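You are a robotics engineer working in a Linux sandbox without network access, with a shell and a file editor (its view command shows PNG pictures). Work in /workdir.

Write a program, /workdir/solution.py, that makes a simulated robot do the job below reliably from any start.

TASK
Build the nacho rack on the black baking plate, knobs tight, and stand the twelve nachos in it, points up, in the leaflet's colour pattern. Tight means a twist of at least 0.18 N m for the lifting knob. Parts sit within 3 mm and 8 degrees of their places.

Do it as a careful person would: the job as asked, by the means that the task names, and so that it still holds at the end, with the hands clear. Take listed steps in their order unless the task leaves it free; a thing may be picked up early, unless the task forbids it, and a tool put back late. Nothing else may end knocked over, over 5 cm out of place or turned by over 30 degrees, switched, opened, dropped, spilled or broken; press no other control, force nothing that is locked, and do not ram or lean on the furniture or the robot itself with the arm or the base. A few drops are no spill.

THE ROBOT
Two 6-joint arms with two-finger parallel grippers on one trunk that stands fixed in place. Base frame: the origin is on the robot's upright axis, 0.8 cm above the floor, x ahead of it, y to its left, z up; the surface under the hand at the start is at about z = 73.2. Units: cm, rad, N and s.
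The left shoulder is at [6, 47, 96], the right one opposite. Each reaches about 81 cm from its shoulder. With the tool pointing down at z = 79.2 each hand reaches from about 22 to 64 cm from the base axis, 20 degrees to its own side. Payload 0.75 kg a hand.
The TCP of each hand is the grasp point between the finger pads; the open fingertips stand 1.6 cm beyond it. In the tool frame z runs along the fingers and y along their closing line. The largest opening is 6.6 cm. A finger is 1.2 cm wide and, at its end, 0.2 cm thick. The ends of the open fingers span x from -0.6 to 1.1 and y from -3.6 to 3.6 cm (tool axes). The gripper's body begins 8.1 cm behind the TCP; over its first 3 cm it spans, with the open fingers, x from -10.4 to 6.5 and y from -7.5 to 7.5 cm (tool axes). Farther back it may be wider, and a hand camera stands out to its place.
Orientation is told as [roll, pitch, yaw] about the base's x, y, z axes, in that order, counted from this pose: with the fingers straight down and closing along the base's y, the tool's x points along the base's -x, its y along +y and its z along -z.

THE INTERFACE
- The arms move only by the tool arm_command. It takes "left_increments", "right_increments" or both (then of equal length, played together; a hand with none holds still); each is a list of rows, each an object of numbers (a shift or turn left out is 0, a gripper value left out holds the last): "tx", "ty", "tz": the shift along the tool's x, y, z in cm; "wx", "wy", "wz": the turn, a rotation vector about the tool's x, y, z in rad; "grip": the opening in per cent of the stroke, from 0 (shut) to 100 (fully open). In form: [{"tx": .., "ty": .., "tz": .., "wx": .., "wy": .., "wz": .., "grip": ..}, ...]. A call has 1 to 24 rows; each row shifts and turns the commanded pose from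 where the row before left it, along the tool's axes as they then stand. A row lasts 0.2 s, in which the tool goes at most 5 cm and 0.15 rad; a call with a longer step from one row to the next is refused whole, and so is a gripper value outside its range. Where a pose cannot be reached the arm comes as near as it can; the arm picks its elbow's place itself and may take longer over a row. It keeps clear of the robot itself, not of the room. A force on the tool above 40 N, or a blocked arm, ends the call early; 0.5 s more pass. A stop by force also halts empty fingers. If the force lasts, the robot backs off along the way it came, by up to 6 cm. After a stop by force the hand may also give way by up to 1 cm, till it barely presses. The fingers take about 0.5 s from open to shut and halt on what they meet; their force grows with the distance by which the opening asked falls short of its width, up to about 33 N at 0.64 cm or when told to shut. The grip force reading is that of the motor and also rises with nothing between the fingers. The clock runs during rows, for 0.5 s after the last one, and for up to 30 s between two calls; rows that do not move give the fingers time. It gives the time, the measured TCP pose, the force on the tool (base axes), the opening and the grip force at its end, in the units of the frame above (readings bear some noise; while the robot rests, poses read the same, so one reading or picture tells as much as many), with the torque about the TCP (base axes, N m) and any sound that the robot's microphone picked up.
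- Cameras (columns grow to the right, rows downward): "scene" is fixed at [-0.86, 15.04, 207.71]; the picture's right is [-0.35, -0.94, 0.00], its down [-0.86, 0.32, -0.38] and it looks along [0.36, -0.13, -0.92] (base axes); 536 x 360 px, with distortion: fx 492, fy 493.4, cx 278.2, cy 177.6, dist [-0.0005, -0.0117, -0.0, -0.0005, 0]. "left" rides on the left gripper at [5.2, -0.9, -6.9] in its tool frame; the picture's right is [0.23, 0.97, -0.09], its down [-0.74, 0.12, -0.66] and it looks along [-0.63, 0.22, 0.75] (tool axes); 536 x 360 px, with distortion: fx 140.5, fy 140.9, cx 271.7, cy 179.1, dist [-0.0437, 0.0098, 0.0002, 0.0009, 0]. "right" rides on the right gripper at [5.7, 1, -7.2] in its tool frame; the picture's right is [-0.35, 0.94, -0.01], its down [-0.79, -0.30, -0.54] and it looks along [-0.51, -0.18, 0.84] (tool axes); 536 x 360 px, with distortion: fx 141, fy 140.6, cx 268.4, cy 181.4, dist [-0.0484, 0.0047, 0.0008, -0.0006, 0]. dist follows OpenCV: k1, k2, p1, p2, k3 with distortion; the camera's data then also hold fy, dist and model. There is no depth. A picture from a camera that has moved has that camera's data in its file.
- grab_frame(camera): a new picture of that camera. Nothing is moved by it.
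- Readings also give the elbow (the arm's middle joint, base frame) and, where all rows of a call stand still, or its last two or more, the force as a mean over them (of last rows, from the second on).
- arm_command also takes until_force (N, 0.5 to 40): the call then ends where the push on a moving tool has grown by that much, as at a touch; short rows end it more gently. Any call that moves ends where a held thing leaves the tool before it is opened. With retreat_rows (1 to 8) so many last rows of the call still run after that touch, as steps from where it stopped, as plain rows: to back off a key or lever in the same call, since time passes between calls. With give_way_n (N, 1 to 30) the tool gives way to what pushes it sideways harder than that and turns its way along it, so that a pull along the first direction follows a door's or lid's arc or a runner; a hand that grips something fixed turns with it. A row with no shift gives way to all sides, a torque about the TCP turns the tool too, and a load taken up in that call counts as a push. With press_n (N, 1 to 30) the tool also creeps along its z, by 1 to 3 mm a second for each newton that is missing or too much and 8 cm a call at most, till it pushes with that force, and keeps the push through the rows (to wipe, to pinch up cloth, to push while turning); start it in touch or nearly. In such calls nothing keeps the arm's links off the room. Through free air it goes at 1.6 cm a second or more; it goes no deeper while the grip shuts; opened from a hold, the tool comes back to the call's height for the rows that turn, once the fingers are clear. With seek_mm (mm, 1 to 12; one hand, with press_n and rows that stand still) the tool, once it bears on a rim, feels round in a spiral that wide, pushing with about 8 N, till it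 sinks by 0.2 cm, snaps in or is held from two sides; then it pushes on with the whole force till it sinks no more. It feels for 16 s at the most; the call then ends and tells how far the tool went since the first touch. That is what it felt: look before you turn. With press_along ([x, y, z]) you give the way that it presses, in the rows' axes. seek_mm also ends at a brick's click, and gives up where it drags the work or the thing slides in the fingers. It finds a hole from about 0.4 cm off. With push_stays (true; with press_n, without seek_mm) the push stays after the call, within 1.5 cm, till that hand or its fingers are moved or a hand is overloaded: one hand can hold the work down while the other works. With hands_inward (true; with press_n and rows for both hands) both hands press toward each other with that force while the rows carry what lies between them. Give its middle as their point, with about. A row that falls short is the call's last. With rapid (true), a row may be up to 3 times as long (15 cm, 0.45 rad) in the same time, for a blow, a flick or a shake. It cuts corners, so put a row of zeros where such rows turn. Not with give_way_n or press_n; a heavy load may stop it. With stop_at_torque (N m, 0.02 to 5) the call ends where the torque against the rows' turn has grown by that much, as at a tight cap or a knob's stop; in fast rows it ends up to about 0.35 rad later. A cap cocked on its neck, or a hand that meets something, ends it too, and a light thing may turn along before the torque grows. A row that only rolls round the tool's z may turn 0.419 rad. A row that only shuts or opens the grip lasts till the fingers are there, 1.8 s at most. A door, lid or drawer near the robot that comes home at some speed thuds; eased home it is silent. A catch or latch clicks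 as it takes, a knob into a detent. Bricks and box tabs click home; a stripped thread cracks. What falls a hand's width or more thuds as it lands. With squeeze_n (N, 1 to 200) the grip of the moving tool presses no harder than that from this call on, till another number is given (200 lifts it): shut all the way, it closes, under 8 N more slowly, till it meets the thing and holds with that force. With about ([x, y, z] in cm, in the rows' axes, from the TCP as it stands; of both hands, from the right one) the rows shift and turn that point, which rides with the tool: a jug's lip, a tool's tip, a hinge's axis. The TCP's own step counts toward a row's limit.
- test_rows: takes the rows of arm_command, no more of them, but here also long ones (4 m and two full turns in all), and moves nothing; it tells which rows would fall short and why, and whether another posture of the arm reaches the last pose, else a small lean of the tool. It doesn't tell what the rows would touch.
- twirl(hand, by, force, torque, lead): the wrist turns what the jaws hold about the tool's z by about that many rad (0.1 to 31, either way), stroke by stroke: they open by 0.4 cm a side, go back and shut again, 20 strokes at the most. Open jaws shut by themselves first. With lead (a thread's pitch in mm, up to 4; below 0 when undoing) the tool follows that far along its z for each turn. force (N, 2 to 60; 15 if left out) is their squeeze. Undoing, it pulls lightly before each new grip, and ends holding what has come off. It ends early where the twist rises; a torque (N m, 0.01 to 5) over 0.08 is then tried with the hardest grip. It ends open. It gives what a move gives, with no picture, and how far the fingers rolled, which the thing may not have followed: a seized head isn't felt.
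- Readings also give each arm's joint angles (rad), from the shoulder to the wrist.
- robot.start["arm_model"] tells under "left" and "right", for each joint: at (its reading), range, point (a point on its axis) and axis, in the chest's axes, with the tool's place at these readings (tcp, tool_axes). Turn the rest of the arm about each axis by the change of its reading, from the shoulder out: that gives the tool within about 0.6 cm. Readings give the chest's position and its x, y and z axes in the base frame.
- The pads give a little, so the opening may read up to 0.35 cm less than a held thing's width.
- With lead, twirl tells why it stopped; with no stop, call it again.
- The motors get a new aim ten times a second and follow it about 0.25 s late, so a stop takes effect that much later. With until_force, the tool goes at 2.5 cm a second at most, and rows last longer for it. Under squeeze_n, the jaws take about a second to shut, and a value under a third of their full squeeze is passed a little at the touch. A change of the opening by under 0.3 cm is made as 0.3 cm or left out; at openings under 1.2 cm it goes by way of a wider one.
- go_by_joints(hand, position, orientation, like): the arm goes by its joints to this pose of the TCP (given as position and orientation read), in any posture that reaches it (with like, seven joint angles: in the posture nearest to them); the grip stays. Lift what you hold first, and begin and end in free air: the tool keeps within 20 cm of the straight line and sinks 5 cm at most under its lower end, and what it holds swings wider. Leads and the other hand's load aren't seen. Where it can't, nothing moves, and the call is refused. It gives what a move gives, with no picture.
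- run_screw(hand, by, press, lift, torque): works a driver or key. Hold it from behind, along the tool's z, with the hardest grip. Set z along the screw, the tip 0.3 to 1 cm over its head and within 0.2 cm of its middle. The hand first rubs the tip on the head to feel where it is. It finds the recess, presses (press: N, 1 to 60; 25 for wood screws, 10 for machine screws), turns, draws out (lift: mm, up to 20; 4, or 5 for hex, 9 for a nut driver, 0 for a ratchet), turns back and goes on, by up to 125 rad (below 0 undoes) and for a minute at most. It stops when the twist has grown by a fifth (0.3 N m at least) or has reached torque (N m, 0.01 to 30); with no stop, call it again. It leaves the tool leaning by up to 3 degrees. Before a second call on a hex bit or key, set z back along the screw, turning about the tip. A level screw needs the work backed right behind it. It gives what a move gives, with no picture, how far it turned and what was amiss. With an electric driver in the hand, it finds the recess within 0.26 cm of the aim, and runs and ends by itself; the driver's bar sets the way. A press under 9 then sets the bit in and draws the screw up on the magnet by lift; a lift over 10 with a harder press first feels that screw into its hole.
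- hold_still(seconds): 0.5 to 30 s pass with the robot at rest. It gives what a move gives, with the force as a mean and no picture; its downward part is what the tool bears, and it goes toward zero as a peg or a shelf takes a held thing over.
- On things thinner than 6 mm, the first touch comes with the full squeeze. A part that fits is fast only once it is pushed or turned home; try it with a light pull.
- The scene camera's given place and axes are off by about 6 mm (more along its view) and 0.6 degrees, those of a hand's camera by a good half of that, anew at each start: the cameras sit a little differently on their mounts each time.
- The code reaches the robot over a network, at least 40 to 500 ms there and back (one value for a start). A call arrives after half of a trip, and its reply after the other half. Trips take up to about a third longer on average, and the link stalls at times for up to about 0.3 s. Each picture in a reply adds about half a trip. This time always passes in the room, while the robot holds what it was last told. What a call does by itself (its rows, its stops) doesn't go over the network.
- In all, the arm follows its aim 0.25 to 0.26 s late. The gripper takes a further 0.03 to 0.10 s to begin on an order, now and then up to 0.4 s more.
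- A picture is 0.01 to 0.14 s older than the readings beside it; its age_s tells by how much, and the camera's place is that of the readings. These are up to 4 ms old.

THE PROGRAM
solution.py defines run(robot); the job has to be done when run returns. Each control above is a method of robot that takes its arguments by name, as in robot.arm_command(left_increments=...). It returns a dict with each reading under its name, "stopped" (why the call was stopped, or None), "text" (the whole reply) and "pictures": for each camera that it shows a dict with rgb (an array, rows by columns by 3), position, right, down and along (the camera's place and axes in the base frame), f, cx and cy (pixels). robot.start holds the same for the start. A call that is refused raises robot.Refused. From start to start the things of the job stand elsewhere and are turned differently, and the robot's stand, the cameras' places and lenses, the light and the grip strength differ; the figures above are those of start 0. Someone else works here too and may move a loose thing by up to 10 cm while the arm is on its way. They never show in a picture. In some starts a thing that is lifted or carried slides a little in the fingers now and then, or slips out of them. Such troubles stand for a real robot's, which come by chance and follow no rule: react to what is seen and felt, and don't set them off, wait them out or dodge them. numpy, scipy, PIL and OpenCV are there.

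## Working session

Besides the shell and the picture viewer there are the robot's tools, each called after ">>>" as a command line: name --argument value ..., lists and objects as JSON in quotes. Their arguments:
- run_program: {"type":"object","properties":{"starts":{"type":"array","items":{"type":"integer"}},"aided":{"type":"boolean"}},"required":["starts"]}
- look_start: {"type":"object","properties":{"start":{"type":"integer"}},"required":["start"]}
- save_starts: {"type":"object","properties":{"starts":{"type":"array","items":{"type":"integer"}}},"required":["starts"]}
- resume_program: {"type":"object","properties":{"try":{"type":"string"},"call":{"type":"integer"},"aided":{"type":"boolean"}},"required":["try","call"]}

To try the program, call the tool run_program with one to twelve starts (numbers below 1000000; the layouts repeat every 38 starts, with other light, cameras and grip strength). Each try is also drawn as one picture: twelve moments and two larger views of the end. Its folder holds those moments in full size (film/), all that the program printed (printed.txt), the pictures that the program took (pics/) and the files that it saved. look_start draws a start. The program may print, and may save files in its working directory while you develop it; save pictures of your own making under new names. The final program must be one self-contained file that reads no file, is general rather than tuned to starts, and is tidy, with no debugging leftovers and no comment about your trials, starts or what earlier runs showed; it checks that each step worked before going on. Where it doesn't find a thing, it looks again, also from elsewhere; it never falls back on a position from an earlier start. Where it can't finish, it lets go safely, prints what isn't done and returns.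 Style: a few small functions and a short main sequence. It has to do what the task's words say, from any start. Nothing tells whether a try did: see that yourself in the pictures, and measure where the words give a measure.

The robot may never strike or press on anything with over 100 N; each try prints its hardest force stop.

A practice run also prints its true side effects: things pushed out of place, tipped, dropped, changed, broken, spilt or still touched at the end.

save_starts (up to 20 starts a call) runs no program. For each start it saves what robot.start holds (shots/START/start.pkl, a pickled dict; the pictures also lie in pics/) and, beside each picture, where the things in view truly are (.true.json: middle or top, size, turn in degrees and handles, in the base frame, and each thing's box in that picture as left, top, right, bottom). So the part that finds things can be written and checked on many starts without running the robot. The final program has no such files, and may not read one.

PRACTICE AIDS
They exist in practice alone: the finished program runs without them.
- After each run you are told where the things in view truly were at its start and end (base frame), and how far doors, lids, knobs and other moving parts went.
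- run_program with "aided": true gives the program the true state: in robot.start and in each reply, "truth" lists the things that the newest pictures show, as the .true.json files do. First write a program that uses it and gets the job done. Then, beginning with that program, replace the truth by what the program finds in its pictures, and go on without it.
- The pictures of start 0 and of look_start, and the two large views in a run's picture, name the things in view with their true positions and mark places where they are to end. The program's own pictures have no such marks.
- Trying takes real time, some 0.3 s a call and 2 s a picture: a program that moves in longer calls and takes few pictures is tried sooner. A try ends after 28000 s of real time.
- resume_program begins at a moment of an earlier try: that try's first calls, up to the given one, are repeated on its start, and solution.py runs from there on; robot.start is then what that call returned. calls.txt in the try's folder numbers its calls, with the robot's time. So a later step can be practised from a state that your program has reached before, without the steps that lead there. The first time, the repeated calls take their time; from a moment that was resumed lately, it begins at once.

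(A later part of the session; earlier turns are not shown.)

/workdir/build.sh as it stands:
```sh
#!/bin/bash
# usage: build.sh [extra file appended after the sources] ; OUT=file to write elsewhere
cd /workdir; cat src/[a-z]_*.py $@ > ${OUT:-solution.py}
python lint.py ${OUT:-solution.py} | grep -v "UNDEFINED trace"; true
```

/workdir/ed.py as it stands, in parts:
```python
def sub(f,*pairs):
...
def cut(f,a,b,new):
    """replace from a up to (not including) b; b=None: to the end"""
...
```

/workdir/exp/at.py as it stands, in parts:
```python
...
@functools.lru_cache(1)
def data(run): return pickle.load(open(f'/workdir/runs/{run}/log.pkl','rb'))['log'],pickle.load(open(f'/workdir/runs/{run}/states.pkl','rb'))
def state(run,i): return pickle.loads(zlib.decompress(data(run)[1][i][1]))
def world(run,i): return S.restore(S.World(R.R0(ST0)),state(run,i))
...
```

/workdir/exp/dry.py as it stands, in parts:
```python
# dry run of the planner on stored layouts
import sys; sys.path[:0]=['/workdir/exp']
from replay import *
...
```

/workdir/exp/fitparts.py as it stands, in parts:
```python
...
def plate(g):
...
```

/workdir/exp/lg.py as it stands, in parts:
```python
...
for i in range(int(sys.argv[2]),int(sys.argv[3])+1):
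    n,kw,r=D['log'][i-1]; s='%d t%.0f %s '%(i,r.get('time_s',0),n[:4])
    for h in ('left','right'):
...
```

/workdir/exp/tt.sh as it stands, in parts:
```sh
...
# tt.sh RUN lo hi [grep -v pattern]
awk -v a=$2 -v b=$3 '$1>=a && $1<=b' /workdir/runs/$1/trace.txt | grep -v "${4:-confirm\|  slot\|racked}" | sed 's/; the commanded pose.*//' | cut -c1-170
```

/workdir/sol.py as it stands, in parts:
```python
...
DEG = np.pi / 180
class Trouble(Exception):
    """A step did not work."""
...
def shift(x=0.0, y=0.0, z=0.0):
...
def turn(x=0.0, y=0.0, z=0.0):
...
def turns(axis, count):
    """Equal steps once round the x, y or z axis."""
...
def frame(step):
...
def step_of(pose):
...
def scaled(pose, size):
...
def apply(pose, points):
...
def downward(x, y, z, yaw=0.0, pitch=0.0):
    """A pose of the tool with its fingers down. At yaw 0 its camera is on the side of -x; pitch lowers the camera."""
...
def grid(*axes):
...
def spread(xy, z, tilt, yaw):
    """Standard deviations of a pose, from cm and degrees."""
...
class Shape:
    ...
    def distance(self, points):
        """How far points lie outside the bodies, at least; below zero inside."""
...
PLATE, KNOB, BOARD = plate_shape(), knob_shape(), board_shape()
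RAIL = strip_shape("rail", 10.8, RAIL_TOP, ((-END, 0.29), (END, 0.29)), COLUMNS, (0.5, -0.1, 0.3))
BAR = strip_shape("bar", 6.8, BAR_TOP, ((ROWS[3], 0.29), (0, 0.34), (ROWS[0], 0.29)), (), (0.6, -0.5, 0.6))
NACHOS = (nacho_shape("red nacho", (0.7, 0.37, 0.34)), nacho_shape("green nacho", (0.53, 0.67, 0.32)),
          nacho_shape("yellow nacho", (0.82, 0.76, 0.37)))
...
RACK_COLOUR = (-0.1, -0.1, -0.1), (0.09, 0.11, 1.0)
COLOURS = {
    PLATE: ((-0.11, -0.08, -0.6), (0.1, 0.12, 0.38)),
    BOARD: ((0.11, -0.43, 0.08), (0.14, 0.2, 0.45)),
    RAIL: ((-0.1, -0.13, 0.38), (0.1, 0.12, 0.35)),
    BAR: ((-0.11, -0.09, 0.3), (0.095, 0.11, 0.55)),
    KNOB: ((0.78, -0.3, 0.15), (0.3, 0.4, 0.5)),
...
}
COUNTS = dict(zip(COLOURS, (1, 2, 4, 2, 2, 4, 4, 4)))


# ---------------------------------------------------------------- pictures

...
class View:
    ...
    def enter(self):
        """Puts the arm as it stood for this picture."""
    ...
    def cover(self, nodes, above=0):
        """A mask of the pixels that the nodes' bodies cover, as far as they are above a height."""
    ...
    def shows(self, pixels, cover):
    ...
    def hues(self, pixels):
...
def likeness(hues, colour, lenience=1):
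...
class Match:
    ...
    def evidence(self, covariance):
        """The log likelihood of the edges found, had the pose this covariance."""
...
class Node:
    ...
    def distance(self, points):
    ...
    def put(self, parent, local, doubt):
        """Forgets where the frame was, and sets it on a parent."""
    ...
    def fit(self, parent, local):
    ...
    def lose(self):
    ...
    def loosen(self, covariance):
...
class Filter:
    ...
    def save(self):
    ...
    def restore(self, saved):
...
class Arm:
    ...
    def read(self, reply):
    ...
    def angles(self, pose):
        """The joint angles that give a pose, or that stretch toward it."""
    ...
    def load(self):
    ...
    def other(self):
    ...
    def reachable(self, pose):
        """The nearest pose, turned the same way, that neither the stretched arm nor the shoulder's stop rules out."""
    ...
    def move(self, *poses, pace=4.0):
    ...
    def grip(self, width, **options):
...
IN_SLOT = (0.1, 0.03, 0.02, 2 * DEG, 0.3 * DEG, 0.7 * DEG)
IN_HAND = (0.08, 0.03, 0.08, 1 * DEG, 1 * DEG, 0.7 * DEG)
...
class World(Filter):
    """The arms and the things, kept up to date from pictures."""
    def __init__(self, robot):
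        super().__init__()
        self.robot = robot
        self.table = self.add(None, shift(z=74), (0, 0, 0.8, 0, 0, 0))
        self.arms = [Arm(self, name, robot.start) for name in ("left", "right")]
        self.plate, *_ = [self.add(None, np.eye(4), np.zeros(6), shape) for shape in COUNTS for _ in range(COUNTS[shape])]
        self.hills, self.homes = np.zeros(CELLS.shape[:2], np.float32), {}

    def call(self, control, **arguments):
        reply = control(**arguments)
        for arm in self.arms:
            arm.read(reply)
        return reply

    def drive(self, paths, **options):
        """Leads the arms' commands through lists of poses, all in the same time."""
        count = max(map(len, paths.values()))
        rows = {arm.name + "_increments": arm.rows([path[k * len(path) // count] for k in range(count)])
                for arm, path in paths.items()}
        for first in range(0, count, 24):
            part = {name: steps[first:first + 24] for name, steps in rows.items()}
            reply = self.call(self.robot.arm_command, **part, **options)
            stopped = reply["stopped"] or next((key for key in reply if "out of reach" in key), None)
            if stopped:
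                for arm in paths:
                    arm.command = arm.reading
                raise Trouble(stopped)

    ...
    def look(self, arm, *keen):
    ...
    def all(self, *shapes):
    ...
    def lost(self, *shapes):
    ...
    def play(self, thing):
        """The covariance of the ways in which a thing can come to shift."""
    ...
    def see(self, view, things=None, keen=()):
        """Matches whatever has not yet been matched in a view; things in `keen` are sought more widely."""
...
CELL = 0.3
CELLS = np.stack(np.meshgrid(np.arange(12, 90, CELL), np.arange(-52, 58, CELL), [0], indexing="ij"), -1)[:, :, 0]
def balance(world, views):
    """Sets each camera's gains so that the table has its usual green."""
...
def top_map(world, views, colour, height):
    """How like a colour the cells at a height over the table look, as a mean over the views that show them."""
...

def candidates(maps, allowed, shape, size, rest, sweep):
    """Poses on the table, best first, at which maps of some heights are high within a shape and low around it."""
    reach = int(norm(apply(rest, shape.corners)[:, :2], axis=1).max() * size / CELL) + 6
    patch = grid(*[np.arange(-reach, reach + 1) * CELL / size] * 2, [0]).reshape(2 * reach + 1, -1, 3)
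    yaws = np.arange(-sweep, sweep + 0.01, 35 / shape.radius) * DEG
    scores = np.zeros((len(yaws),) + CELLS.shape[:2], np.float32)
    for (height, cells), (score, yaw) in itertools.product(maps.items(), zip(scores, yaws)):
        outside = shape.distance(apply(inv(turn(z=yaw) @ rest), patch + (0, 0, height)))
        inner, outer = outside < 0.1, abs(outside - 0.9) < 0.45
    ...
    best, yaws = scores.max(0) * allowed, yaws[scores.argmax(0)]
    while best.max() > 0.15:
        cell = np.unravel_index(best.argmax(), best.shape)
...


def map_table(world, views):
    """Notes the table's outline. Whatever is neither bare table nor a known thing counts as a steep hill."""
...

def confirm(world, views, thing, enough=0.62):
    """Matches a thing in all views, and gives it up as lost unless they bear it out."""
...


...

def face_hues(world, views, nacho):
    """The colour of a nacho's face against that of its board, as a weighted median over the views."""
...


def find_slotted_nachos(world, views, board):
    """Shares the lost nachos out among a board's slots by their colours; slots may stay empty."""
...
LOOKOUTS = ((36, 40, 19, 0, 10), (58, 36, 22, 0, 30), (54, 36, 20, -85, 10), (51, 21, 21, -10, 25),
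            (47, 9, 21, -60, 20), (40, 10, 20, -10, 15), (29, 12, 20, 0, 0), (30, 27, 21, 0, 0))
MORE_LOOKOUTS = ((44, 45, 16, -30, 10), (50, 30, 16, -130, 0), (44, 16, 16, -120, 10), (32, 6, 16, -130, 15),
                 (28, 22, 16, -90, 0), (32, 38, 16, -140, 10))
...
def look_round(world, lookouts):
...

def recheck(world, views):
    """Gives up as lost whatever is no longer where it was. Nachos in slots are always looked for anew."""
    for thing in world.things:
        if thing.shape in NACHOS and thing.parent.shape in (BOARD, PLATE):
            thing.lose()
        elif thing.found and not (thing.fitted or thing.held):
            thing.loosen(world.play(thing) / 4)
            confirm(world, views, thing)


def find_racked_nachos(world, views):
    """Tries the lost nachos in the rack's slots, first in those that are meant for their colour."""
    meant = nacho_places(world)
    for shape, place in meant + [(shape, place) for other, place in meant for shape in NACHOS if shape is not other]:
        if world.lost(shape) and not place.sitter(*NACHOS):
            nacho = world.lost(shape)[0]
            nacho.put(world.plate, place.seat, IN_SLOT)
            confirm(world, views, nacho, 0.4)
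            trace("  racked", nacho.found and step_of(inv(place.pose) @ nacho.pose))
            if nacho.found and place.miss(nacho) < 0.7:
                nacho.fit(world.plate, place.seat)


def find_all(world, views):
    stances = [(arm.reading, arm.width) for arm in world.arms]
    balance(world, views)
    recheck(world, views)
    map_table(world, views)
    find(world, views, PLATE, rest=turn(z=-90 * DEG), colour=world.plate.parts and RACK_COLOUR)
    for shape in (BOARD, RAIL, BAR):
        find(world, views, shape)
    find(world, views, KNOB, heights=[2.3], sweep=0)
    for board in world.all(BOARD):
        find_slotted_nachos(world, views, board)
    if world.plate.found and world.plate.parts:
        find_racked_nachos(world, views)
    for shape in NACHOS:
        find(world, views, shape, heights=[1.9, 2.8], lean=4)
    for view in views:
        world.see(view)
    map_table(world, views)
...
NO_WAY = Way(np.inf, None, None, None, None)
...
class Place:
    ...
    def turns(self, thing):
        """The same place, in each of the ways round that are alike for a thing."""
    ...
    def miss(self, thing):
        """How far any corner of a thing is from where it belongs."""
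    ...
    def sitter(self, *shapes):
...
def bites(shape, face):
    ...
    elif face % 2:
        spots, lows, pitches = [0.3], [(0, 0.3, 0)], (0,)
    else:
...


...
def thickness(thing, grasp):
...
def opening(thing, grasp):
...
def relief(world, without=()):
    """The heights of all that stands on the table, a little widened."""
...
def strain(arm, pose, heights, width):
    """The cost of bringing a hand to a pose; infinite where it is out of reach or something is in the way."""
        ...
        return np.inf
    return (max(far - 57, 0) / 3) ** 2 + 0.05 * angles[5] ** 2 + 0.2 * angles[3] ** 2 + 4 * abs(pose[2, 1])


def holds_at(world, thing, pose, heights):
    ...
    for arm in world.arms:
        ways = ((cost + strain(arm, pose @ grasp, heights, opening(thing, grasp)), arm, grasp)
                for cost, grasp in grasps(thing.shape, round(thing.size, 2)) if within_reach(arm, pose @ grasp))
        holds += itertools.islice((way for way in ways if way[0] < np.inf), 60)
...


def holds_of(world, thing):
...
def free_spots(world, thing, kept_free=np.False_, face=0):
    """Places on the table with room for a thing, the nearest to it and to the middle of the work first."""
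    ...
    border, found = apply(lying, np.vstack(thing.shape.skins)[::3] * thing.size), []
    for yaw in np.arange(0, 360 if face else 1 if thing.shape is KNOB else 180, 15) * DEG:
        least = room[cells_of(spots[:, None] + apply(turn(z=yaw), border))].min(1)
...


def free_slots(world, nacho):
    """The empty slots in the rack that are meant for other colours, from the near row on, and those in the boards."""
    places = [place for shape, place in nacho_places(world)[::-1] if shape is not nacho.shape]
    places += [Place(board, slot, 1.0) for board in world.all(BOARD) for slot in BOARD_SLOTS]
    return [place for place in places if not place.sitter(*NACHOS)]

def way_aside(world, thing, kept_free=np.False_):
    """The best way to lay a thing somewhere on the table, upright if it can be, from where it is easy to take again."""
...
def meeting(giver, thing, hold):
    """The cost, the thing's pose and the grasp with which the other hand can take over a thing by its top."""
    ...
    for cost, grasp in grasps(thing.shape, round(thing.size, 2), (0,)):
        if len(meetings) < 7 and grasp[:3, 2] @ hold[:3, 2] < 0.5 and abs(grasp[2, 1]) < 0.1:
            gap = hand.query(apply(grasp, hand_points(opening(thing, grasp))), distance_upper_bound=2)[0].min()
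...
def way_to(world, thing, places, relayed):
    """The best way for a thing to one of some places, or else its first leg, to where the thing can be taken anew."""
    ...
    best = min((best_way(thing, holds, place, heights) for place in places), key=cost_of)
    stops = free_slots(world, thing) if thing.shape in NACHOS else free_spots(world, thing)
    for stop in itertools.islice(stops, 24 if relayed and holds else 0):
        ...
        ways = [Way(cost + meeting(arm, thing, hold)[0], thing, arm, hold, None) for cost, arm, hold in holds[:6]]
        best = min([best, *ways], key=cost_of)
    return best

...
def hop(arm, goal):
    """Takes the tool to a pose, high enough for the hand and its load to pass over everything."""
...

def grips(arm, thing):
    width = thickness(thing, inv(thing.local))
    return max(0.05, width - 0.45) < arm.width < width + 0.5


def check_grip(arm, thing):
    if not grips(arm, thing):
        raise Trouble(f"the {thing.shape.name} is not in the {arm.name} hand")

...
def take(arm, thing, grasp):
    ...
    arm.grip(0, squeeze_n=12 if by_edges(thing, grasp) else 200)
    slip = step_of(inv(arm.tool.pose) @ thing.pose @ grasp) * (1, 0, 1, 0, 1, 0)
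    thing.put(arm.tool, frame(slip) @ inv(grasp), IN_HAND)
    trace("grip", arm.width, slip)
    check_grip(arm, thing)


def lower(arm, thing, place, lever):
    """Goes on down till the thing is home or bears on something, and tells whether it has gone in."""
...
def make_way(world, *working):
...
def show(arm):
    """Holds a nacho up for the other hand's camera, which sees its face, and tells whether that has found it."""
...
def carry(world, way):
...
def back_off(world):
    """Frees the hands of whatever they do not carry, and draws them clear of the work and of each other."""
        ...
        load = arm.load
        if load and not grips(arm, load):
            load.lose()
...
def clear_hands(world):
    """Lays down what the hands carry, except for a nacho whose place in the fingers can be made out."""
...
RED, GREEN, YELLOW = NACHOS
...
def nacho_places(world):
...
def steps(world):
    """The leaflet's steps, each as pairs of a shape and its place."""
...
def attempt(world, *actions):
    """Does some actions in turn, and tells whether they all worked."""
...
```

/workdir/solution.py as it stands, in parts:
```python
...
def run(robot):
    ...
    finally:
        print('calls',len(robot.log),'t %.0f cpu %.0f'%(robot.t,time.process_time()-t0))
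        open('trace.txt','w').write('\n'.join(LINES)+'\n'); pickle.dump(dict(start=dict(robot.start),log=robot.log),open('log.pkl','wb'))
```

```bash
cd /workdir && cat > /tmp/e3.py <<'E'
import sys; sys.path.insert(0,'/workdir')
from ed import *
f='src/j_skills.py'
sub(f,'''def grips(arm, thing):
    width = thickness(thing, inv(thing.local))
''','''def grips(arm, thing, grasp):
    width = thickness(thing, grasp)
''','''def check_grip(arm, thing):
    if not grips(arm, thing):
''','''def check_grip(arm, thing):
    if not grips(arm, thing, inv(thing.local)):
''','not grips(arm, load):','not grips(arm, load, inv(load.local)):',
'''    slip = step_of(inv(arm.tool.pose) @ thing.pose @ grasp) * (1, 0, 1, 0, 1, 0)
    thing.put(arm.tool, frame(slip) @ inv(grasp), IN_HAND)
    trace("grip", arm.width, slip)
    check_grip(arm, thing)
''','''    slip = step_of(inv(arm.tool.pose) @ thing.pose @ grasp) * (1, 0, 1, 0, 1, 0)
    trace("grip", arm.width, slip)
    if thing.held and not grips(arm, thing, grasp):
        raise Trouble(f"the {arm.name} hand has missed the {thing.shape.name}")
    thing.put(arm.tool, frame(slip) @ inv(grasp), IN_HAND)
    check_grip(arm, thing)
''')
sub('src/f_scene.py','''        reply = control(**arguments)
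        for arm in self.arms:
            arm.read(reply)
        return reply
''','''        self.reply = control(**arguments)
        self.refresh()
        return self.reply

    def refresh(self):
        """Puts the arms as they stand now."""
        for arm in self.arms:
            arm.read(self.reply)
''','self.robot = robot','self.robot, self.reply = robot, robot.start')
f='src/g_find.py'
cut(f,'def confirm','def face_hues','''def evidence(world, views, thing, enough):
    """Matches a thing in all views, and tells by how much more than a given share of its edges they bear it out."""
    views = sorted(views, key=lambda view: norm(view.pose[:3, 3] - thing.middle))
    for view in views:
        view.matches.pop(thing, None)
    for view in views * 2:
        world.see(view, [thing])
    matches = [view.matches[thing] for view in views if thing in view.matches]
    weights = np.array([match.count * match.share for match in matches]) * any(match.sound for match in matches)
    trace("  confirm", thing.shape.name, thing.middle, thing.pose[2, :3], weights @ [match.quality for match in matches] / (weights.sum() + 3), weights.sum())
    return weights @ [match.quality - enough for match in matches] - 3 * enough


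def confirm(world, views, thing, enough=None):
    """Gives a thing up as lost unless the views bear it out."""
    saved = world.save()
    if evidence(world, views, thing, enough or ENOUGH[thing.shape]) < 0:
        world.restore(saved)
        thing.lose()


def find(world, views, shape, rest=np.eye(4), colour=None):
    """Looks for the lost things of a shape among those that stand upright on the table."""
    if not world.lost(shape):
        return
    tries, wide = 3 * len(world.lost(shape)) + 5, 0.25 + shape.radius / 25
    height = min(shape.bodies[0][:, 2].max(), 2.3)
    cells = top_map(world, views, colour or COLOURS[shape], height * world.scale)
    poses = (pose for pose in candidates(world, cells, height, shape, rest)
             if all(other.distance(apply(world.table.pose @ pose, shape.middle)) > 0.1 for other in world.things))
    for pose in itertools.islice(poses, tries):
        for thing in world.lost(shape)[:1]:
            thing.put(world.table, pose, spread(wide, 0, 0, 2 + 25 / shape.radius))
            confirm(world, views, thing)


''')
cut(f,'def candidates','''    while best.max() > 0.15''','''def candidates(world, cells, height, shape, rest):
    """Poses on the table, best first, at which a map of some height is high within a shape and low around it."""
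    reach = int(norm(apply(rest, shape.corners)[:, :2], axis=1).max() * world.scale / CELL) + 6
    patch = grid(*[np.arange(-reach, reach + 1) * CELL / world.scale] * 2, [height]).reshape(2 * reach + 1, -1, 3)
    yaws, scores = np.arange(-90, 90.01, 200 if shape is KNOB else 35 / shape.radius) * DEG, []
    for yaw in yaws:
        outside = shape.distance(apply(inv(turn(z=yaw) @ rest), patch))
        inner, outer = outside < 0.1, abs(outside - 0.9) < 0.45
        scores.append(cv2.filter2D(cells, -1, inner / inner.sum() - outer / outer.sum()))
    best, yaws = np.max(scores, 0) * world.surface, yaws[np.argmax(scores, 0)]
''')
sub('src/b_shapes.py','''COUNTS = dict(zip(COLOURS, (1, 2, 4, 2, 2, 4, 4, 4)))
''','''COUNTS = dict(zip(COLOURS, (1, 2, 4, 2, 2, 4, 4, 4)))
ENOUGH = dict(zip(COLOURS, (0.62, 0.62, 0.78, 0.75, 0.75, 0.3, 0.3, 0.3)))  # The share of the edges that has to show.
''')
f='src/h_survey.py'
cut(f,'def recheck',None,'''def recheck(world, views):
    """Gives up as lost whatever is no longer where it was. Nachos in the rack are always looked for anew."""
    for thing in world.things:
        if thing.shape in NACHOS and (thing.parent is world.plate or not thing.found):
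            thing.lose()
        elif thing.found and not (thing.fitted or thing.held):
            thing.loosen(world.play(thing) / 4)
            confirm(world, views, thing)


def find_racked_nachos(world, views):
    """Tries the lost nachos in the slots that are meant for their colour."""
    for shape, place in nacho_places(world):
        if world.lost(shape) and not place.sitter(*NACHOS):
            nacho = world.lost(shape)[0]
            nacho.put(world.plate, place.seat, IN_SLOT)
            confirm(world, views, nacho)
            trace("  racked", nacho.found and step_of(inv(place.pose) @ nacho.pose))
            settle(world, nacho)


def settle(world, nacho):
    """Notes it if a nacho stands in a slot."""
    for place in free_slots(world):
        if nacho.found and nacho.shape in NACHOS and place.miss(nacho) < 0.7:
            nacho.fit(place.parent, place.seat)


def find_all(world, views):
    balance(world, views)
    recheck(world, views)
    map_table(world, views)
    boards = world.lost(BOARD)
    find(world, views, PLATE, rest=turn(z=-90 * DEG), colour=world.plate.parts and RACK_COLOUR)
    for shape in (BOARD, RAIL, BAR, KNOB):
        find(world, views, shape)
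    if world.plate.found and world.plate.parts:
        find_racked_nachos(world, views)
    for board in boards:
        if board.found:
            find_slotted_nachos(world, views, board)
    for view in views:
        world.see(view)
    map_table(world, views)
    world.refresh()
    trace("FOUND", [len(world.all(shape)) for shape in COUNTS], world.scale)


def survey(world):
    """Looks over the whole table, then closely at what may be a missing part, and once more from elsewhere if need be."""
    views = []
    for lookouts in (LOOKOUTS, MORE_LOOKOUTS):
        if not views or world.lost(*COUNTS):
            views += look_round(world, lookouts)
            find_all(world, views)
            for shape in (RAIL, BAR, KNOB, *NACHOS):
                if world.lost(shape) and not world.lost(PLATE, BOARD):
                    find_strays(world, views, shape)


# ---------------------------------------------------------------- parts that lie anyhow

VOXEL = 0.25


def stray_likeness(world, views, shape, points):
    """How like a shape's colour some points look, as a mean over the views, leaving out known things of that colour."""
    kindred = next((shapes for shapes in ((RAIL, BAR), (KNOB, NACHOS[0])) if shape in shapes), [shape])
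    total, weights = 0, 0.05
    for view in views:
        view.enter()
        pixels, sight = view.pixels(points), view.pose[:3, 3] - points
        weight = view.shows(pixels, view.cover(view.arm.fingers)) * (25 ** 2 / (sight ** 2).sum(-1)) ** 2
        like = likeness(view.hues(pixels), COLOURS[shape], 1.15) * view.shows(pixels, view.cover(world.all(*kindred)))
        total, weights = total + weight * like, weights + weight
    world.refresh()
    return total / weights


def stray_spots(world, views, shape):
    """Points over the open table, best first, where a shape's colour shows that no known thing accounts for."""
    layers = np.array([apply(world.table.pose @ shift(z=height), CELLS) for height in (0.4, 1.6, 3, 5)])
    scores = np.array([cv2.GaussianBlur(stray_likeness(world, views, shape, layer), (0, 0), 2) for layer in layers])
    scores *= world.surface * (cv2.dilate(world.hills, np.ones((15, 15))) < 9)
    while scores.max() > 0.2:
        spot = layers[np.unravel_index(scores.argmax(), scores.shape)]
        trace("SPOT", shape.name, spot, scores.max())
        yield spot
        scores[norm((layers - spot)[..., :2], axis=-1) < shape.radius + 1] = 0
        for thing in world.all(shape):
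            scores[thing.distance(layers) < 1.5] = 0


def lookout(world, eye, spot, heights):
    """The cost, the arm and the pose of its tool that are best for a look at a spot from a point."""
    choices = [(np.inf, None, None)]
    for arm, yaw, pitch in itertools.product(world.arms, range(0, 360, 30), (-15, 0, 20, 40)):
        camera = downward(0, 0, 0, yaw, pitch) @ arm.mount
        camera[:3, 3] = eye
        pose, facing = camera @ inv(arm.mount), camera[:3, 2] @ (spot - eye) / norm(spot - eye)
        if facing > 0.72 and not arm.load:
            choices.append((strain(arm, pose, heights, 6.6) + abs(pitch) / 40 - facing - arm.side * spot[1] / 5, arm, pose))
    return min(choices, key=cost_of)


def look_closely(world, spot):
    heights, views = relief(world) + 2, []
    eyes = [apply(side, (8, 0, max(spot[2] + 13, world.level + 17))) + spot * (1, 1, 0) for side in turns(2, 5)]
    lookouts = [lookout(world, eye, spot, heights) for eye in eyes]
    for arm in world.arms:
        for pose in sorted((pose for _, chosen, pose in lookouts if chosen is arm), key=lambda pose: arm.angles(pose)[5]):
            hop(arm, pose)
            views.append(world.look(arm))
        make_way(world)
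    return views


def fit_stray(thing, face, spot, volume):
    """The pose near one of a thing's faces at which it best fills a volume of likeness round a spot."""
    chance, corners = np.random.default_rng(0), thing.shape.corners
    points = chance.uniform(corners.min(0) - 1, corners.max(0) + 1, (6000, 3))
    outside, lying = thing.shape.distance(points), scaled(face, 0) @ shift(*-thing.shape.middle * thing.size)
    inner, halo = (apply(lying, points[chosen][:120] * thing.size) for chosen in (outside < 0, abs(outside - 0.7) < 0.3))
    stride = np.r_[1, 1, 1, np.minimum(1 / thing.shape.radius, (1, 0.3)), 0.3]
    trials = chance.standard_normal((3000, 6)) * stride
    trials[:, 3] = chance.uniform(-90, 90, len(trials)) * DEG
    trials[:, :3] -= Rotation.from_euler("ZYX", trials[:, 3:]).apply(chance.choice(inner, len(trials)))

    def filled(points):
        at = Rotation.from_euler("ZYX", trials[:, 3:]).as_matrix() @ points.T + trials[:, :3, None]
        index = np.int32(at.swapaxes(1, 2) / VOXEL + np.divide(volume.shape, 2)).clip(0, np.subtract(volume.shape, 1))
        return volume[tuple(index.T)].mean(0)

    for width in np.geomspace(0.7, 0.06, 14):
        best = trials[np.argsort(0.4 * filled(halo) - filled(inner) + 0.1 * (trials[:, 4:] ** 2).sum(1))[:20]]
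        trials = np.vstack([best, np.repeat(best, 25, 0) + chance.standard_normal((500, 6)) * stride * width])
    return shift(*spot + best[0, :3]) @ turn(*Rotation.from_euler("ZYX", best[0, 3:]).as_rotvec()) @ lying


def stray_poses(world, views, thing, spot):
    """For each of a thing's faces, its likeliest pose on the table near a spot."""
    across, up = (np.arange(-count, count + 1) * VOXEL for count in (int((1.6 * thing.shape.radius + 1.5) / VOXEL), 18))
    points = spot + np.stack(np.meshgrid(across, across, up, indexing="ij"), -1)
    volume = stray_likeness(world, views, thing.shape, points.reshape(len(across), -1, 3)).reshape(points.shape[:3]) ** 2
    volume[points[..., 2] < world.level - 0.2] = -0.3
    return [inv(world.table.pose) @ fit_stray(thing, face, spot, volume) for face in thing.shape.faces]


def level_out(thing):
    """Takes a thing that is nearly level to be quite so."""
    axis = thing.local[:3, abs(thing.local[2, :3]).argmax()]
    middle, corners = apply(thing.local, thing.shape.middle * thing.size), thing.shape.corners
    level = shift(*middle) @ turn(*np.cross(axis, (0, 0, np.sign(axis[2])))) @ shift(*-middle) @ thing.local
    if norm(apply(level, corners) - apply(thing.local, corners), axis=1).max() < 0.25:
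        thing.put(thing.parent, level, spread(0.15, 0.15, 0, 5 / thing.shape.radius))


def place_stray(world, views, thing, spot):
    """Finds out how a lost thing lies near a spot, if it is there."""
    views = sorted(views, key=lambda view: norm(view.pose[:3, 3] - spot))[:8]
    doubt, trials = np.r_[0.3, 0.3, 0.3, 0.15, [0.4 / thing.shape.radius] * 2], []
    for pose in stray_poses(world, views, thing, spot):
        saved = world.save()
        thing.put(world.table, pose, doubt)
        trials.append((evidence(world, views, thing, 0.6), thing.local))
        world.restore(saved)
    thing.put(world.table, max(trials, key=cost_of)[1], doubt / 2)
    level_out(thing)
    confirm(world, views, thing, 0.45 if thing.shape in NACHOS else 0.6)
    world.refresh()


def find_strays(world, views, shape):
    """Looks closely at the spots where lost things of a shape may lie."""
    for spot in itertools.islice(stray_spots(world, views, shape), len(world.lost(shape)) + 1):
        for thing in world.lost(shape)[:1]:
            place_stray(world, views + look_closely(world, spot), thing, spot)
            trace("STRAY", shape.name, thing.found and (thing.middle, thing.pose[2, :3]))
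    map_table(world, views)
    world.refresh()


''')
sub('src/i_plan.py','''def free_slots(world, nacho):
    """The empty slots in the rack that are meant for other colours, from the near row on, and those in the boards."""
    places = [place for shape, place in nacho_places(world)[::-1] if shape is not nacho.shape]
''','''def free_slots(world, but_for=None):
    """The empty slots in the rack, from the near row on and but for those of one colour, and those in the boards."""
    places = [place for shape, place in nacho_places(world)[::-1] if shape is not but_for and len(world.plate.parts) > 3]
''','free_slots(world, thing) if','free_slots(world, thing.shape) if')
E
python /tmp/e3.py
cat > exp/x_main.py <<'E'
import pickle, time, traceback, zlib, sys
np.set_printoptions(precision=2,suppress=True,linewidth=200)
CAP=2600
class Cap(Exception): pass
def export(W):
    N=W.nodes
    return dict(scale=W.scale,cov=np.float64(W.covariance),maps=(getattr(W,'surface',None),W.hills),arms=[{k:getattr(a,k) for k in('mount','gain','command','reading','width')} for a in W.arms],homes={N.index(b):h for b,h in getattr(W,'homes',{}).items()},
      nodes=[(n.shape and n.shape.name,N.index(n.parent) if n.parent else None,n.local,n.span,n.fitted) for n in N])
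STATES={}; _shoot=World.shoot
def shoot(W,arm):
    if isinstance(W.robot,Spy): STATES[len(W.robot.log)+1]=(sys._getframe(1+(sys._getframe(2).f_code.co_name=='look_closely')).f_code.co_name,zlib.compress(pickle.dumps(export(W)),1))
    return _shoot(W,arm)
World.shoot=shoot
class Spy:
    def __init__(s,r): s.r=r; s.start=r.start; s.Refused=r.Refused; s.log=[]; s.t=0; s.calls=0
    def __getattr__(s,name):
        def f(**kw):
            if s.t>CAP: raise Cap
            out=getattr(s.r,name)(**kw); s.t=out.get('time_s',s.t); rec=dict(out)
            if rec.get('pictures'): rec['pictures']={k:dict(p,rgb=cv2.imencode('.png',p['rgb'])[1]) for k,p in rec['pictures'].items()}
            s.log.append((name,kw,rec))
            odd=[l for l in out.get('text','').split('\n') if 'sound' in l.lower() or 'out of reach' in l]
            if out.get('stopped') or odd: trace('!!',out.get('stopped'),odd)
            return out
        return f
LINES=[]; SPY=[None]
def fmt(a):
    if isinstance(a,(float,np.floating)): return '%.2f'%a
    if isinstance(a,(tuple,list)): return '('+' '.join(map(fmt,a))+')'
    if isinstance(a,np.ndarray) and a.shape==(6,): a=a*[1,1,1,1/DEG,1/DEG,1/DEG]
    if isinstance(a,np.ndarray): return '['+' '.join('%.2f'%x for x in a.ravel())+']'
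    return str(a)
def trace(*a):
    s=SPY[0]; LINES.append('%d t%.0f '%((len(s.log),s.t) if s else (0,0))+' '.join(map(fmt,a)))
job=run
def run(robot):
    robot=SPY[0]=Spy(robot); t0=time.process_time()
    try: job(robot)
    except Exception as e: trace(traceback.format_exc()); print('EXC',repr(e)[:200])
    finally:
        print('calls',len(robot.log),'t %.0f cpu %.0f'%(robot.t,time.process_time()-t0))
        open('trace.txt','w').write('\n'.join(LINES)+'\n'); pickle.dump(dict(start=dict(robot.start),log=robot.log),open('log.pkl','wb')); pickle.dump(STATES,open('states.pkl','wb'))
E
cat > exp/x_drop.py <<'E'
def drop(W,thing,xy,height,lean=0,pitch=0):
    holds=holds_of(W,thing)
    if not holds: return
    _,arm,g=holds[0]; make_way(W,arm); take(arm,thing,g); arm.move(shift(z=5)@arm.tool.pose,pace=1.5)
    p=arm.tool.pose@turn(x=lean*DEG)@turn(y=pitch*DEG)
    if xy is None: xy=next(free_spots(W,thing)).pose[:2,3]
    p[:3,3]=*xy,W.level+height; hop(arm,arm.reachable(p)); arm.grip(6.6); thing.lose(); trace('DROP',thing.shape.name,p[:3,3])
def nearest(W,shape): return min(W.all(shape),key=lambda t:min(norm(t.middle-(32,25*s,75)) for s in(1,-1)))
def job(robot):
    W=World(robot); back_off(W); clear_hands(W); survey(W)
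    def go(*a,**k):
        if not attempt(W,lambda W:drop(W,*a,**k)): attempt(W,back_off)
    go(nearest(W,GREEN),None,12,lean=15)
    y=nearest(W,YELLOW); go(y,y.parent.pose[:2,3] if y.parent.shape else None,12,lean=10)
    go(nearest(W,RED),W.plate.pose[:2,3]-(3,0),11,lean=10)
    go(nearest(W,KNOB),None,7,pitch=45)
    go(nearest(W,RAIL),None,8,lean=50)
    attempt(W,back_off,clear_hands,survey)
    for thing in W.things:
        if thing.shape in NACHOS and thing.parent is W.table:
            def fix(W):
                for _ in range(3):
                    if not thing.fitted:
                        way=way_to(W,thing,free_slots(W),True)
                        if way is NO_WAY: raise Trouble('no way '+thing.shape.name)
                        carry(W,way)
            if not attempt(W,fix): attempt(W,back_off,empty_hands,clear_hands)
        elif not thing.upright:
            def fix(W):
                for _ in range(3):
                    if not thing.upright or thing.held:
                        way=way_aside(W,thing) if thing.held else way_to(W,thing,list(itertools.islice(free_spots(W,thing),4)),True)
                        if way is NO_WAY: raise Trouble('no way '+thing.shape.name)
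                        carry(W,way)
            if not attempt(W,fix): attempt(W,back_off,empty_hands,clear_hands)
E
OUT=sol.py ./build.sh; cat > /tmp/t1.py <<'E'
import sys; sys.path[:0]=['/workdir/exp']; sys.argv=sys.argv[:1]
exec(open('/workdir/exp/dry.py').read().split('OUT=[]')[0])
for shape,face in((S.GREEN,1),(S.RAIL,1),(S.RAIL,2),(S.RAIL,3),(S.KNOB,1),(S.KNOB,3),(S.KNOB,2),(S.BAR,1)):
    W=load(1); t=W.all(shape)[0]; sp=next(S.free_spots(W,t,face=face)); t.put(W.table,sp.local@sp.way_round,np.zeros(6)); t0=time.time()
    W.plate.local[0,3]=39
    places=[p for st in S.steps(W) for s,p in st if s is shape]
    w=S.way_to(W,t,places,True); print(shape.name,face,t.middle,'%.1f cost %.1f'%(time.time()-t0,w.cost),w.arm and w.arm.name,w.grasp is not None and (w.grasp[:3,3],w.grasp[:3,2]),w.place and w.place.pose[:3,3])
    if w.arm and not w.place:
        c,p,g=S.meeting(w.arm,t,w.grasp); print('   taker',g[:3,3],g[:3,2],'world z',(p@w.grasp)[:3,2],(p@g)[:3,2],w.arm.angles(p@w.grasp),w.arm.other.angles(p@g))
E
python /tmp/t1.py
```

```text
green nacho 1 [30.   -0.25 74.72] 0.0 cost inf None False None
rail 1 [ 32.82 -10.    75.53] 9.6 cost 3.2 right (array([-6.  ,  1.11,  0.82]), array([ 0., -1., -0.])) None
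   taker [ 2.91 -0.    2.15] [-0.17  0.   -0.98] world z [-0.69  0.71 -0.15] [-0.69 -0.71 -0.15] [ 0.62  1.01  1.11  1.36  1.62 -2.12] [-0.63  0.83  1.15 -1.37  1.64 -0.99]
rail 2 [ 32.   -10.    75.42] 12.9 cost 3.3 right (array([-6. ,  0. , -0.4]), array([ 0., -0.,  1.])) None
   taker [-0.    0.    2.03] [ 0.  0. -1.] world z [-0.    0.96  0.3 ] [ 0.   -0.96 -0.3 ] [0.71 0.71 1.89 2.33 1.5  0.4 ] [-0.71  0.53  1.91 -1.95  0.89 -0.68]
rail 3 [ 32.82 -10.    75.53] 9.9 cost 3.3 right (array([ 6.  , -1.11,  0.82]), array([ 0.,  1., -0.])) None
   taker [-2.91  0.    2.15] [ 0.17  0.   -0.98] world z [-0.7   0.71 -0.12] [-0.7  -0.71 -0.12] [ 0.62  1.02  1.11  1.38  1.64 -2.09] [-0.62  0.85  1.14 -1.4   1.66 -1.02]
knob 1 [ 46.   -19.43  75.92] 0.6 cost 5.8 right (array([0.  , 0.46, 3.09]), array([-0.  , -0.77, -0.64])) [ 46.  -18.   74.6]
knob 3 [ 45.63 -19.39  75.92] 0.4 cost 5.9 right (array([ 0.  , -0.46,  3.09]), array([-0.  ,  0.77, -0.64])) [ 46.  -18.   74.6]
knob 2 [ 46.   -20.    76.04] 13.1 cost 7.7 right (array([-0.  ,  0.  ,  0.83]), array([ 0., -0.,  1.])) None
   taker [-0.   -0.44  2.93] [ 0.    0.17 -0.98] world z [-0.09  1.   -0.  ] [-0.09 -1.   -0.  ] [0.69 0.64 1.85 2.07 1.22 0.56] [-0.69  0.65  1.84 -2.07  1.22  1.  ]
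bar 1 [ 40.11 -26.4   75.53] 9.6 cost 3.9 right (array([-2.41,  1.23,  0.41]), array([ 0.17, -0.98, -0.  ])) None
   taker [ 2.41 -0.   -1.03] [-0.17 -0.    0.98] world z [-0.68  0.65 -0.33] [-0.68 -0.72  0.09] [0.66 0.84 1.08 1.2  1.6  1.11] [-0.62  1.08  1.07 -1.57  1.73  2.31]
```

```bash
cd /workdir && python - <<'E'
from ed import *
sub('src/i_plan.py',' + 0.2 * angles[3] ** 2 + 4 * abs(pose[2, 1])',' + 0.3 * angles[3] ** 2',
'''        ways = ((cost + strain(arm, pose @ grasp, heights, opening(thing, grasp)), arm, grasp)
''','''        ways = ((cost + 8 * abs(pose[2] @ grasp[:, 1]) + strain(arm, pose @ grasp, heights, opening(thing, grasp)), arm, grasp)
''','len(meetings) < 7','len(meetings) < 5')
E
OUT=sol.py ./build.sh; sed -i 's/^    W.plate.local\[0,3\]=39//; s/W=load(1); t=/W=load(1); W.plate.local[0,3]=41; t=/' /tmp/t1.py; python /tmp/t1.py
```

```text
green nacho 1 [55.95  8.87 74.72] 0.0 cost inf None False None
rail 1 [ 31.21 -12.21  75.53] 6.4 cost 2.5 right (array([2.91, 1.23, 0.82]), array([-0.17, -0.98,  0.  ])) None
   taker [-2.91  0.    2.15] [ 0.17  0.   -0.98] world z [-0.45  0.77 -0.45] [ 0.1  -0.49 -0.87] [ 0.66  0.6   1.53  1.22  1.22 -0.48] [-0.86  0.42  1.52 -0.36  0.76  1.82]
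rail 2 [ 30.   -12.    75.42] 8.7 cost 2.9 right (array([-2.91,  0.  , -0.52]), array([ 0.17, -0.  ,  0.98])) None
   taker [ 2.56 -0.    2.03] [ 0.17 -0.   -0.98] world z [-0.12  0.98  0.17] [-0.12 -0.9  -0.41] [0.64 0.73 1.75 2.09 1.41 1.33] [-0.73  0.48  1.85 -1.64  0.86  1.39]
rail 3 [ 31.21 -12.21  75.53] 6.6 cost 2.6 right (array([-2.91, -1.23,  0.82]), array([0.17, 0.98, 0.  ])) None
   taker [ 2.91 -0.    2.15] [-0.17  0.   -0.98] world z [-0.38  0.8  -0.46] [ 0.17 -0.46 -0.87] [ 0.67  0.56  1.61  1.27  1.13 -0.6 ] [-0.9   0.41  1.53 -0.23  0.73  1.78]
knob 1 [ 48.   -17.43  75.92] 1.0 cost inf None False None
knob 3 [ 48.   -17.43  75.92] 1.0 cost inf None False None
knob 2 [ 46.   -18.    76.04] 8.5 cost 4.7 right (array([-0.  ,  0.  ,  0.83]), array([ 0., -0.,  1.])) None
   taker [0.   0.   2.93] [-0. -0. -1.] world z [-0.    0.96  0.3 ] [ 0.   -0.96 -0.3 ] [0.73 0.8  1.83 2.35 1.52 0.63] [-0.73  0.48  1.88 -1.9   0.85  0.53]
bar 1 [ 44.35 -22.2   75.53] 6.4 cost 2.5 right (array([-2.41,  1.23,  0.41]), array([ 0.17, -0.98, -0.  ])) None
   taker [ 2.41 -0.    1.85] [-0.17  0.   -0.98] world z [ 0.12  0.48 -0.87] [-0.43 -0.78 -0.46] [ 0.88  0.42  1.53  0.32  0.75 -1.8 ] [-0.66  0.6   1.52 -1.23  1.21  0.49]
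```

```bash
cd /workdir && python - <<'E'
from ed import *
sub('src/i_plan.py','spots, lows, pitches = [0.3], [(0, 0.3, 0)], (0,)','spots, lows, pitches = [0.15], [(0, 0.3, 0)], (0, 10, 20, 30)',
'''    for yaw in np.arange(0, 360 if face else 1 if thing.shape is KNOB else 180, 15) * DEG:''',
'''    for yaw in [-90 * DEG] if thing.shape is KNOB else np.arange(0, 360 if face else 180, 15) * DEG:''',
'''        best = min([best, *ways], key=cost_of)
''','''        aside = way_aside(world, thing)
        best = min([best, *ways, aside._replace(cost=aside.cost + 20)], key=cost_of)
''')
E
OUT=sol.py ./build.sh; python /tmp/t1.py; ./build.sh exp/x_main.py exp/x_drop.py
```

```text
green nacho 1 [55.95  8.87 74.72] 7.1 cost 4.8 left (array([-0.63,  1.91,  1.26]), array([-0.17, -0.94,  0.3 ])) None
   taker [-0.    0.    3.23] [ 0.  0. -1.] world z [ 0.22 -0.56 -0.8 ] [-0.39  0.86 -0.34] [-0.96  0.35  1.68 -0.29  0.5   0.94] [ 0.64  0.68  1.48  1.39  1.21 -0.67]
rail 1 [ 31.21 -12.21  75.53] 7.1 cost 2.5 right (array([2.91, 1.23, 0.82]), array([-0.17, -0.98,  0.  ])) None
   taker [-2.91  0.    2.15] [ 0.17  0.   -0.98] world z [-0.45  0.77 -0.45] [ 0.1  -0.49 -0.87] [ 0.66  0.6   1.53  1.22  1.22 -0.48] [-0.86  0.42  1.52 -0.36  0.76  1.82]
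rail 2 [ 30.   -12.    75.42] 9.8 cost 2.9 right (array([-2.91,  0.  , -0.52]), array([ 0.17, -0.  ,  0.98])) None
   taker [ 2.56 -0.    2.03] [ 0.17 -0.   -0.98] world z [-0.12  0.98  0.17] [-0.12 -0.9  -0.41] [0.64 0.73 1.75 2.09 1.41 1.33] [-0.73  0.48  1.85 -1.64  0.86  1.39]
rail 3 [ 31.21 -12.21  75.53] 7.5 cost 2.6 right (array([-2.91, -1.23,  0.82]), array([0.17, 0.98, 0.  ])) None
   taker [ 2.91 -0.    2.15] [-0.17  0.   -0.98] world z [-0.38  0.8  -0.46] [ 0.17 -0.46 -0.87] [ 0.67  0.56  1.61  1.27  1.13 -0.6 ] [-0.9   0.41  1.53 -0.23  0.73  1.78]
knob 1 [ 46.57 -18.    75.92] 0.5 cost 7.6 right (array([-0.  ,  0.81,  2.84]), array([ 0.  , -0.64, -0.77])) [ 46.  -18.   74.6]
knob 3 [ 47.43 -18.    75.92] 1.3 cost 20.8 right (array([-0.  , -0.72,  2.24]), array([0., 1., 0.])) [ 48.  -18.   74.6]
knob 2 [ 46.   -18.    76.04] 10.6 cost 4.7 right (array([0.  , 0.  , 0.83]), array([-0., -0.,  1.])) None
   taker [ 0.   -0.    2.93] [-0.  0. -1.] world z [0.   0.96 0.3 ] [-0.   -0.96 -0.3 ] [0.73 0.8  1.83 2.35 1.52 0.63] [-0.73  0.48  1.88 -1.9   0.85  0.53]
bar 1 [ 44.35 -22.2   75.53] 7.3 cost 2.5 right (array([-2.41,  1.23,  0.41]), array([ 0.17, -0.98, -0.  ])) None
   taker [ 2.41 -0.    1.85] [-0.17  0.   -0.98] world z [ 0.12  0.48 -0.87] [-0.43 -0.78 -0.46] [ 0.88  0.42  1.53  0.32  0.75 -1.8 ] [-0.66  0.6   1.52 -1.23  1.21  0.49]
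```

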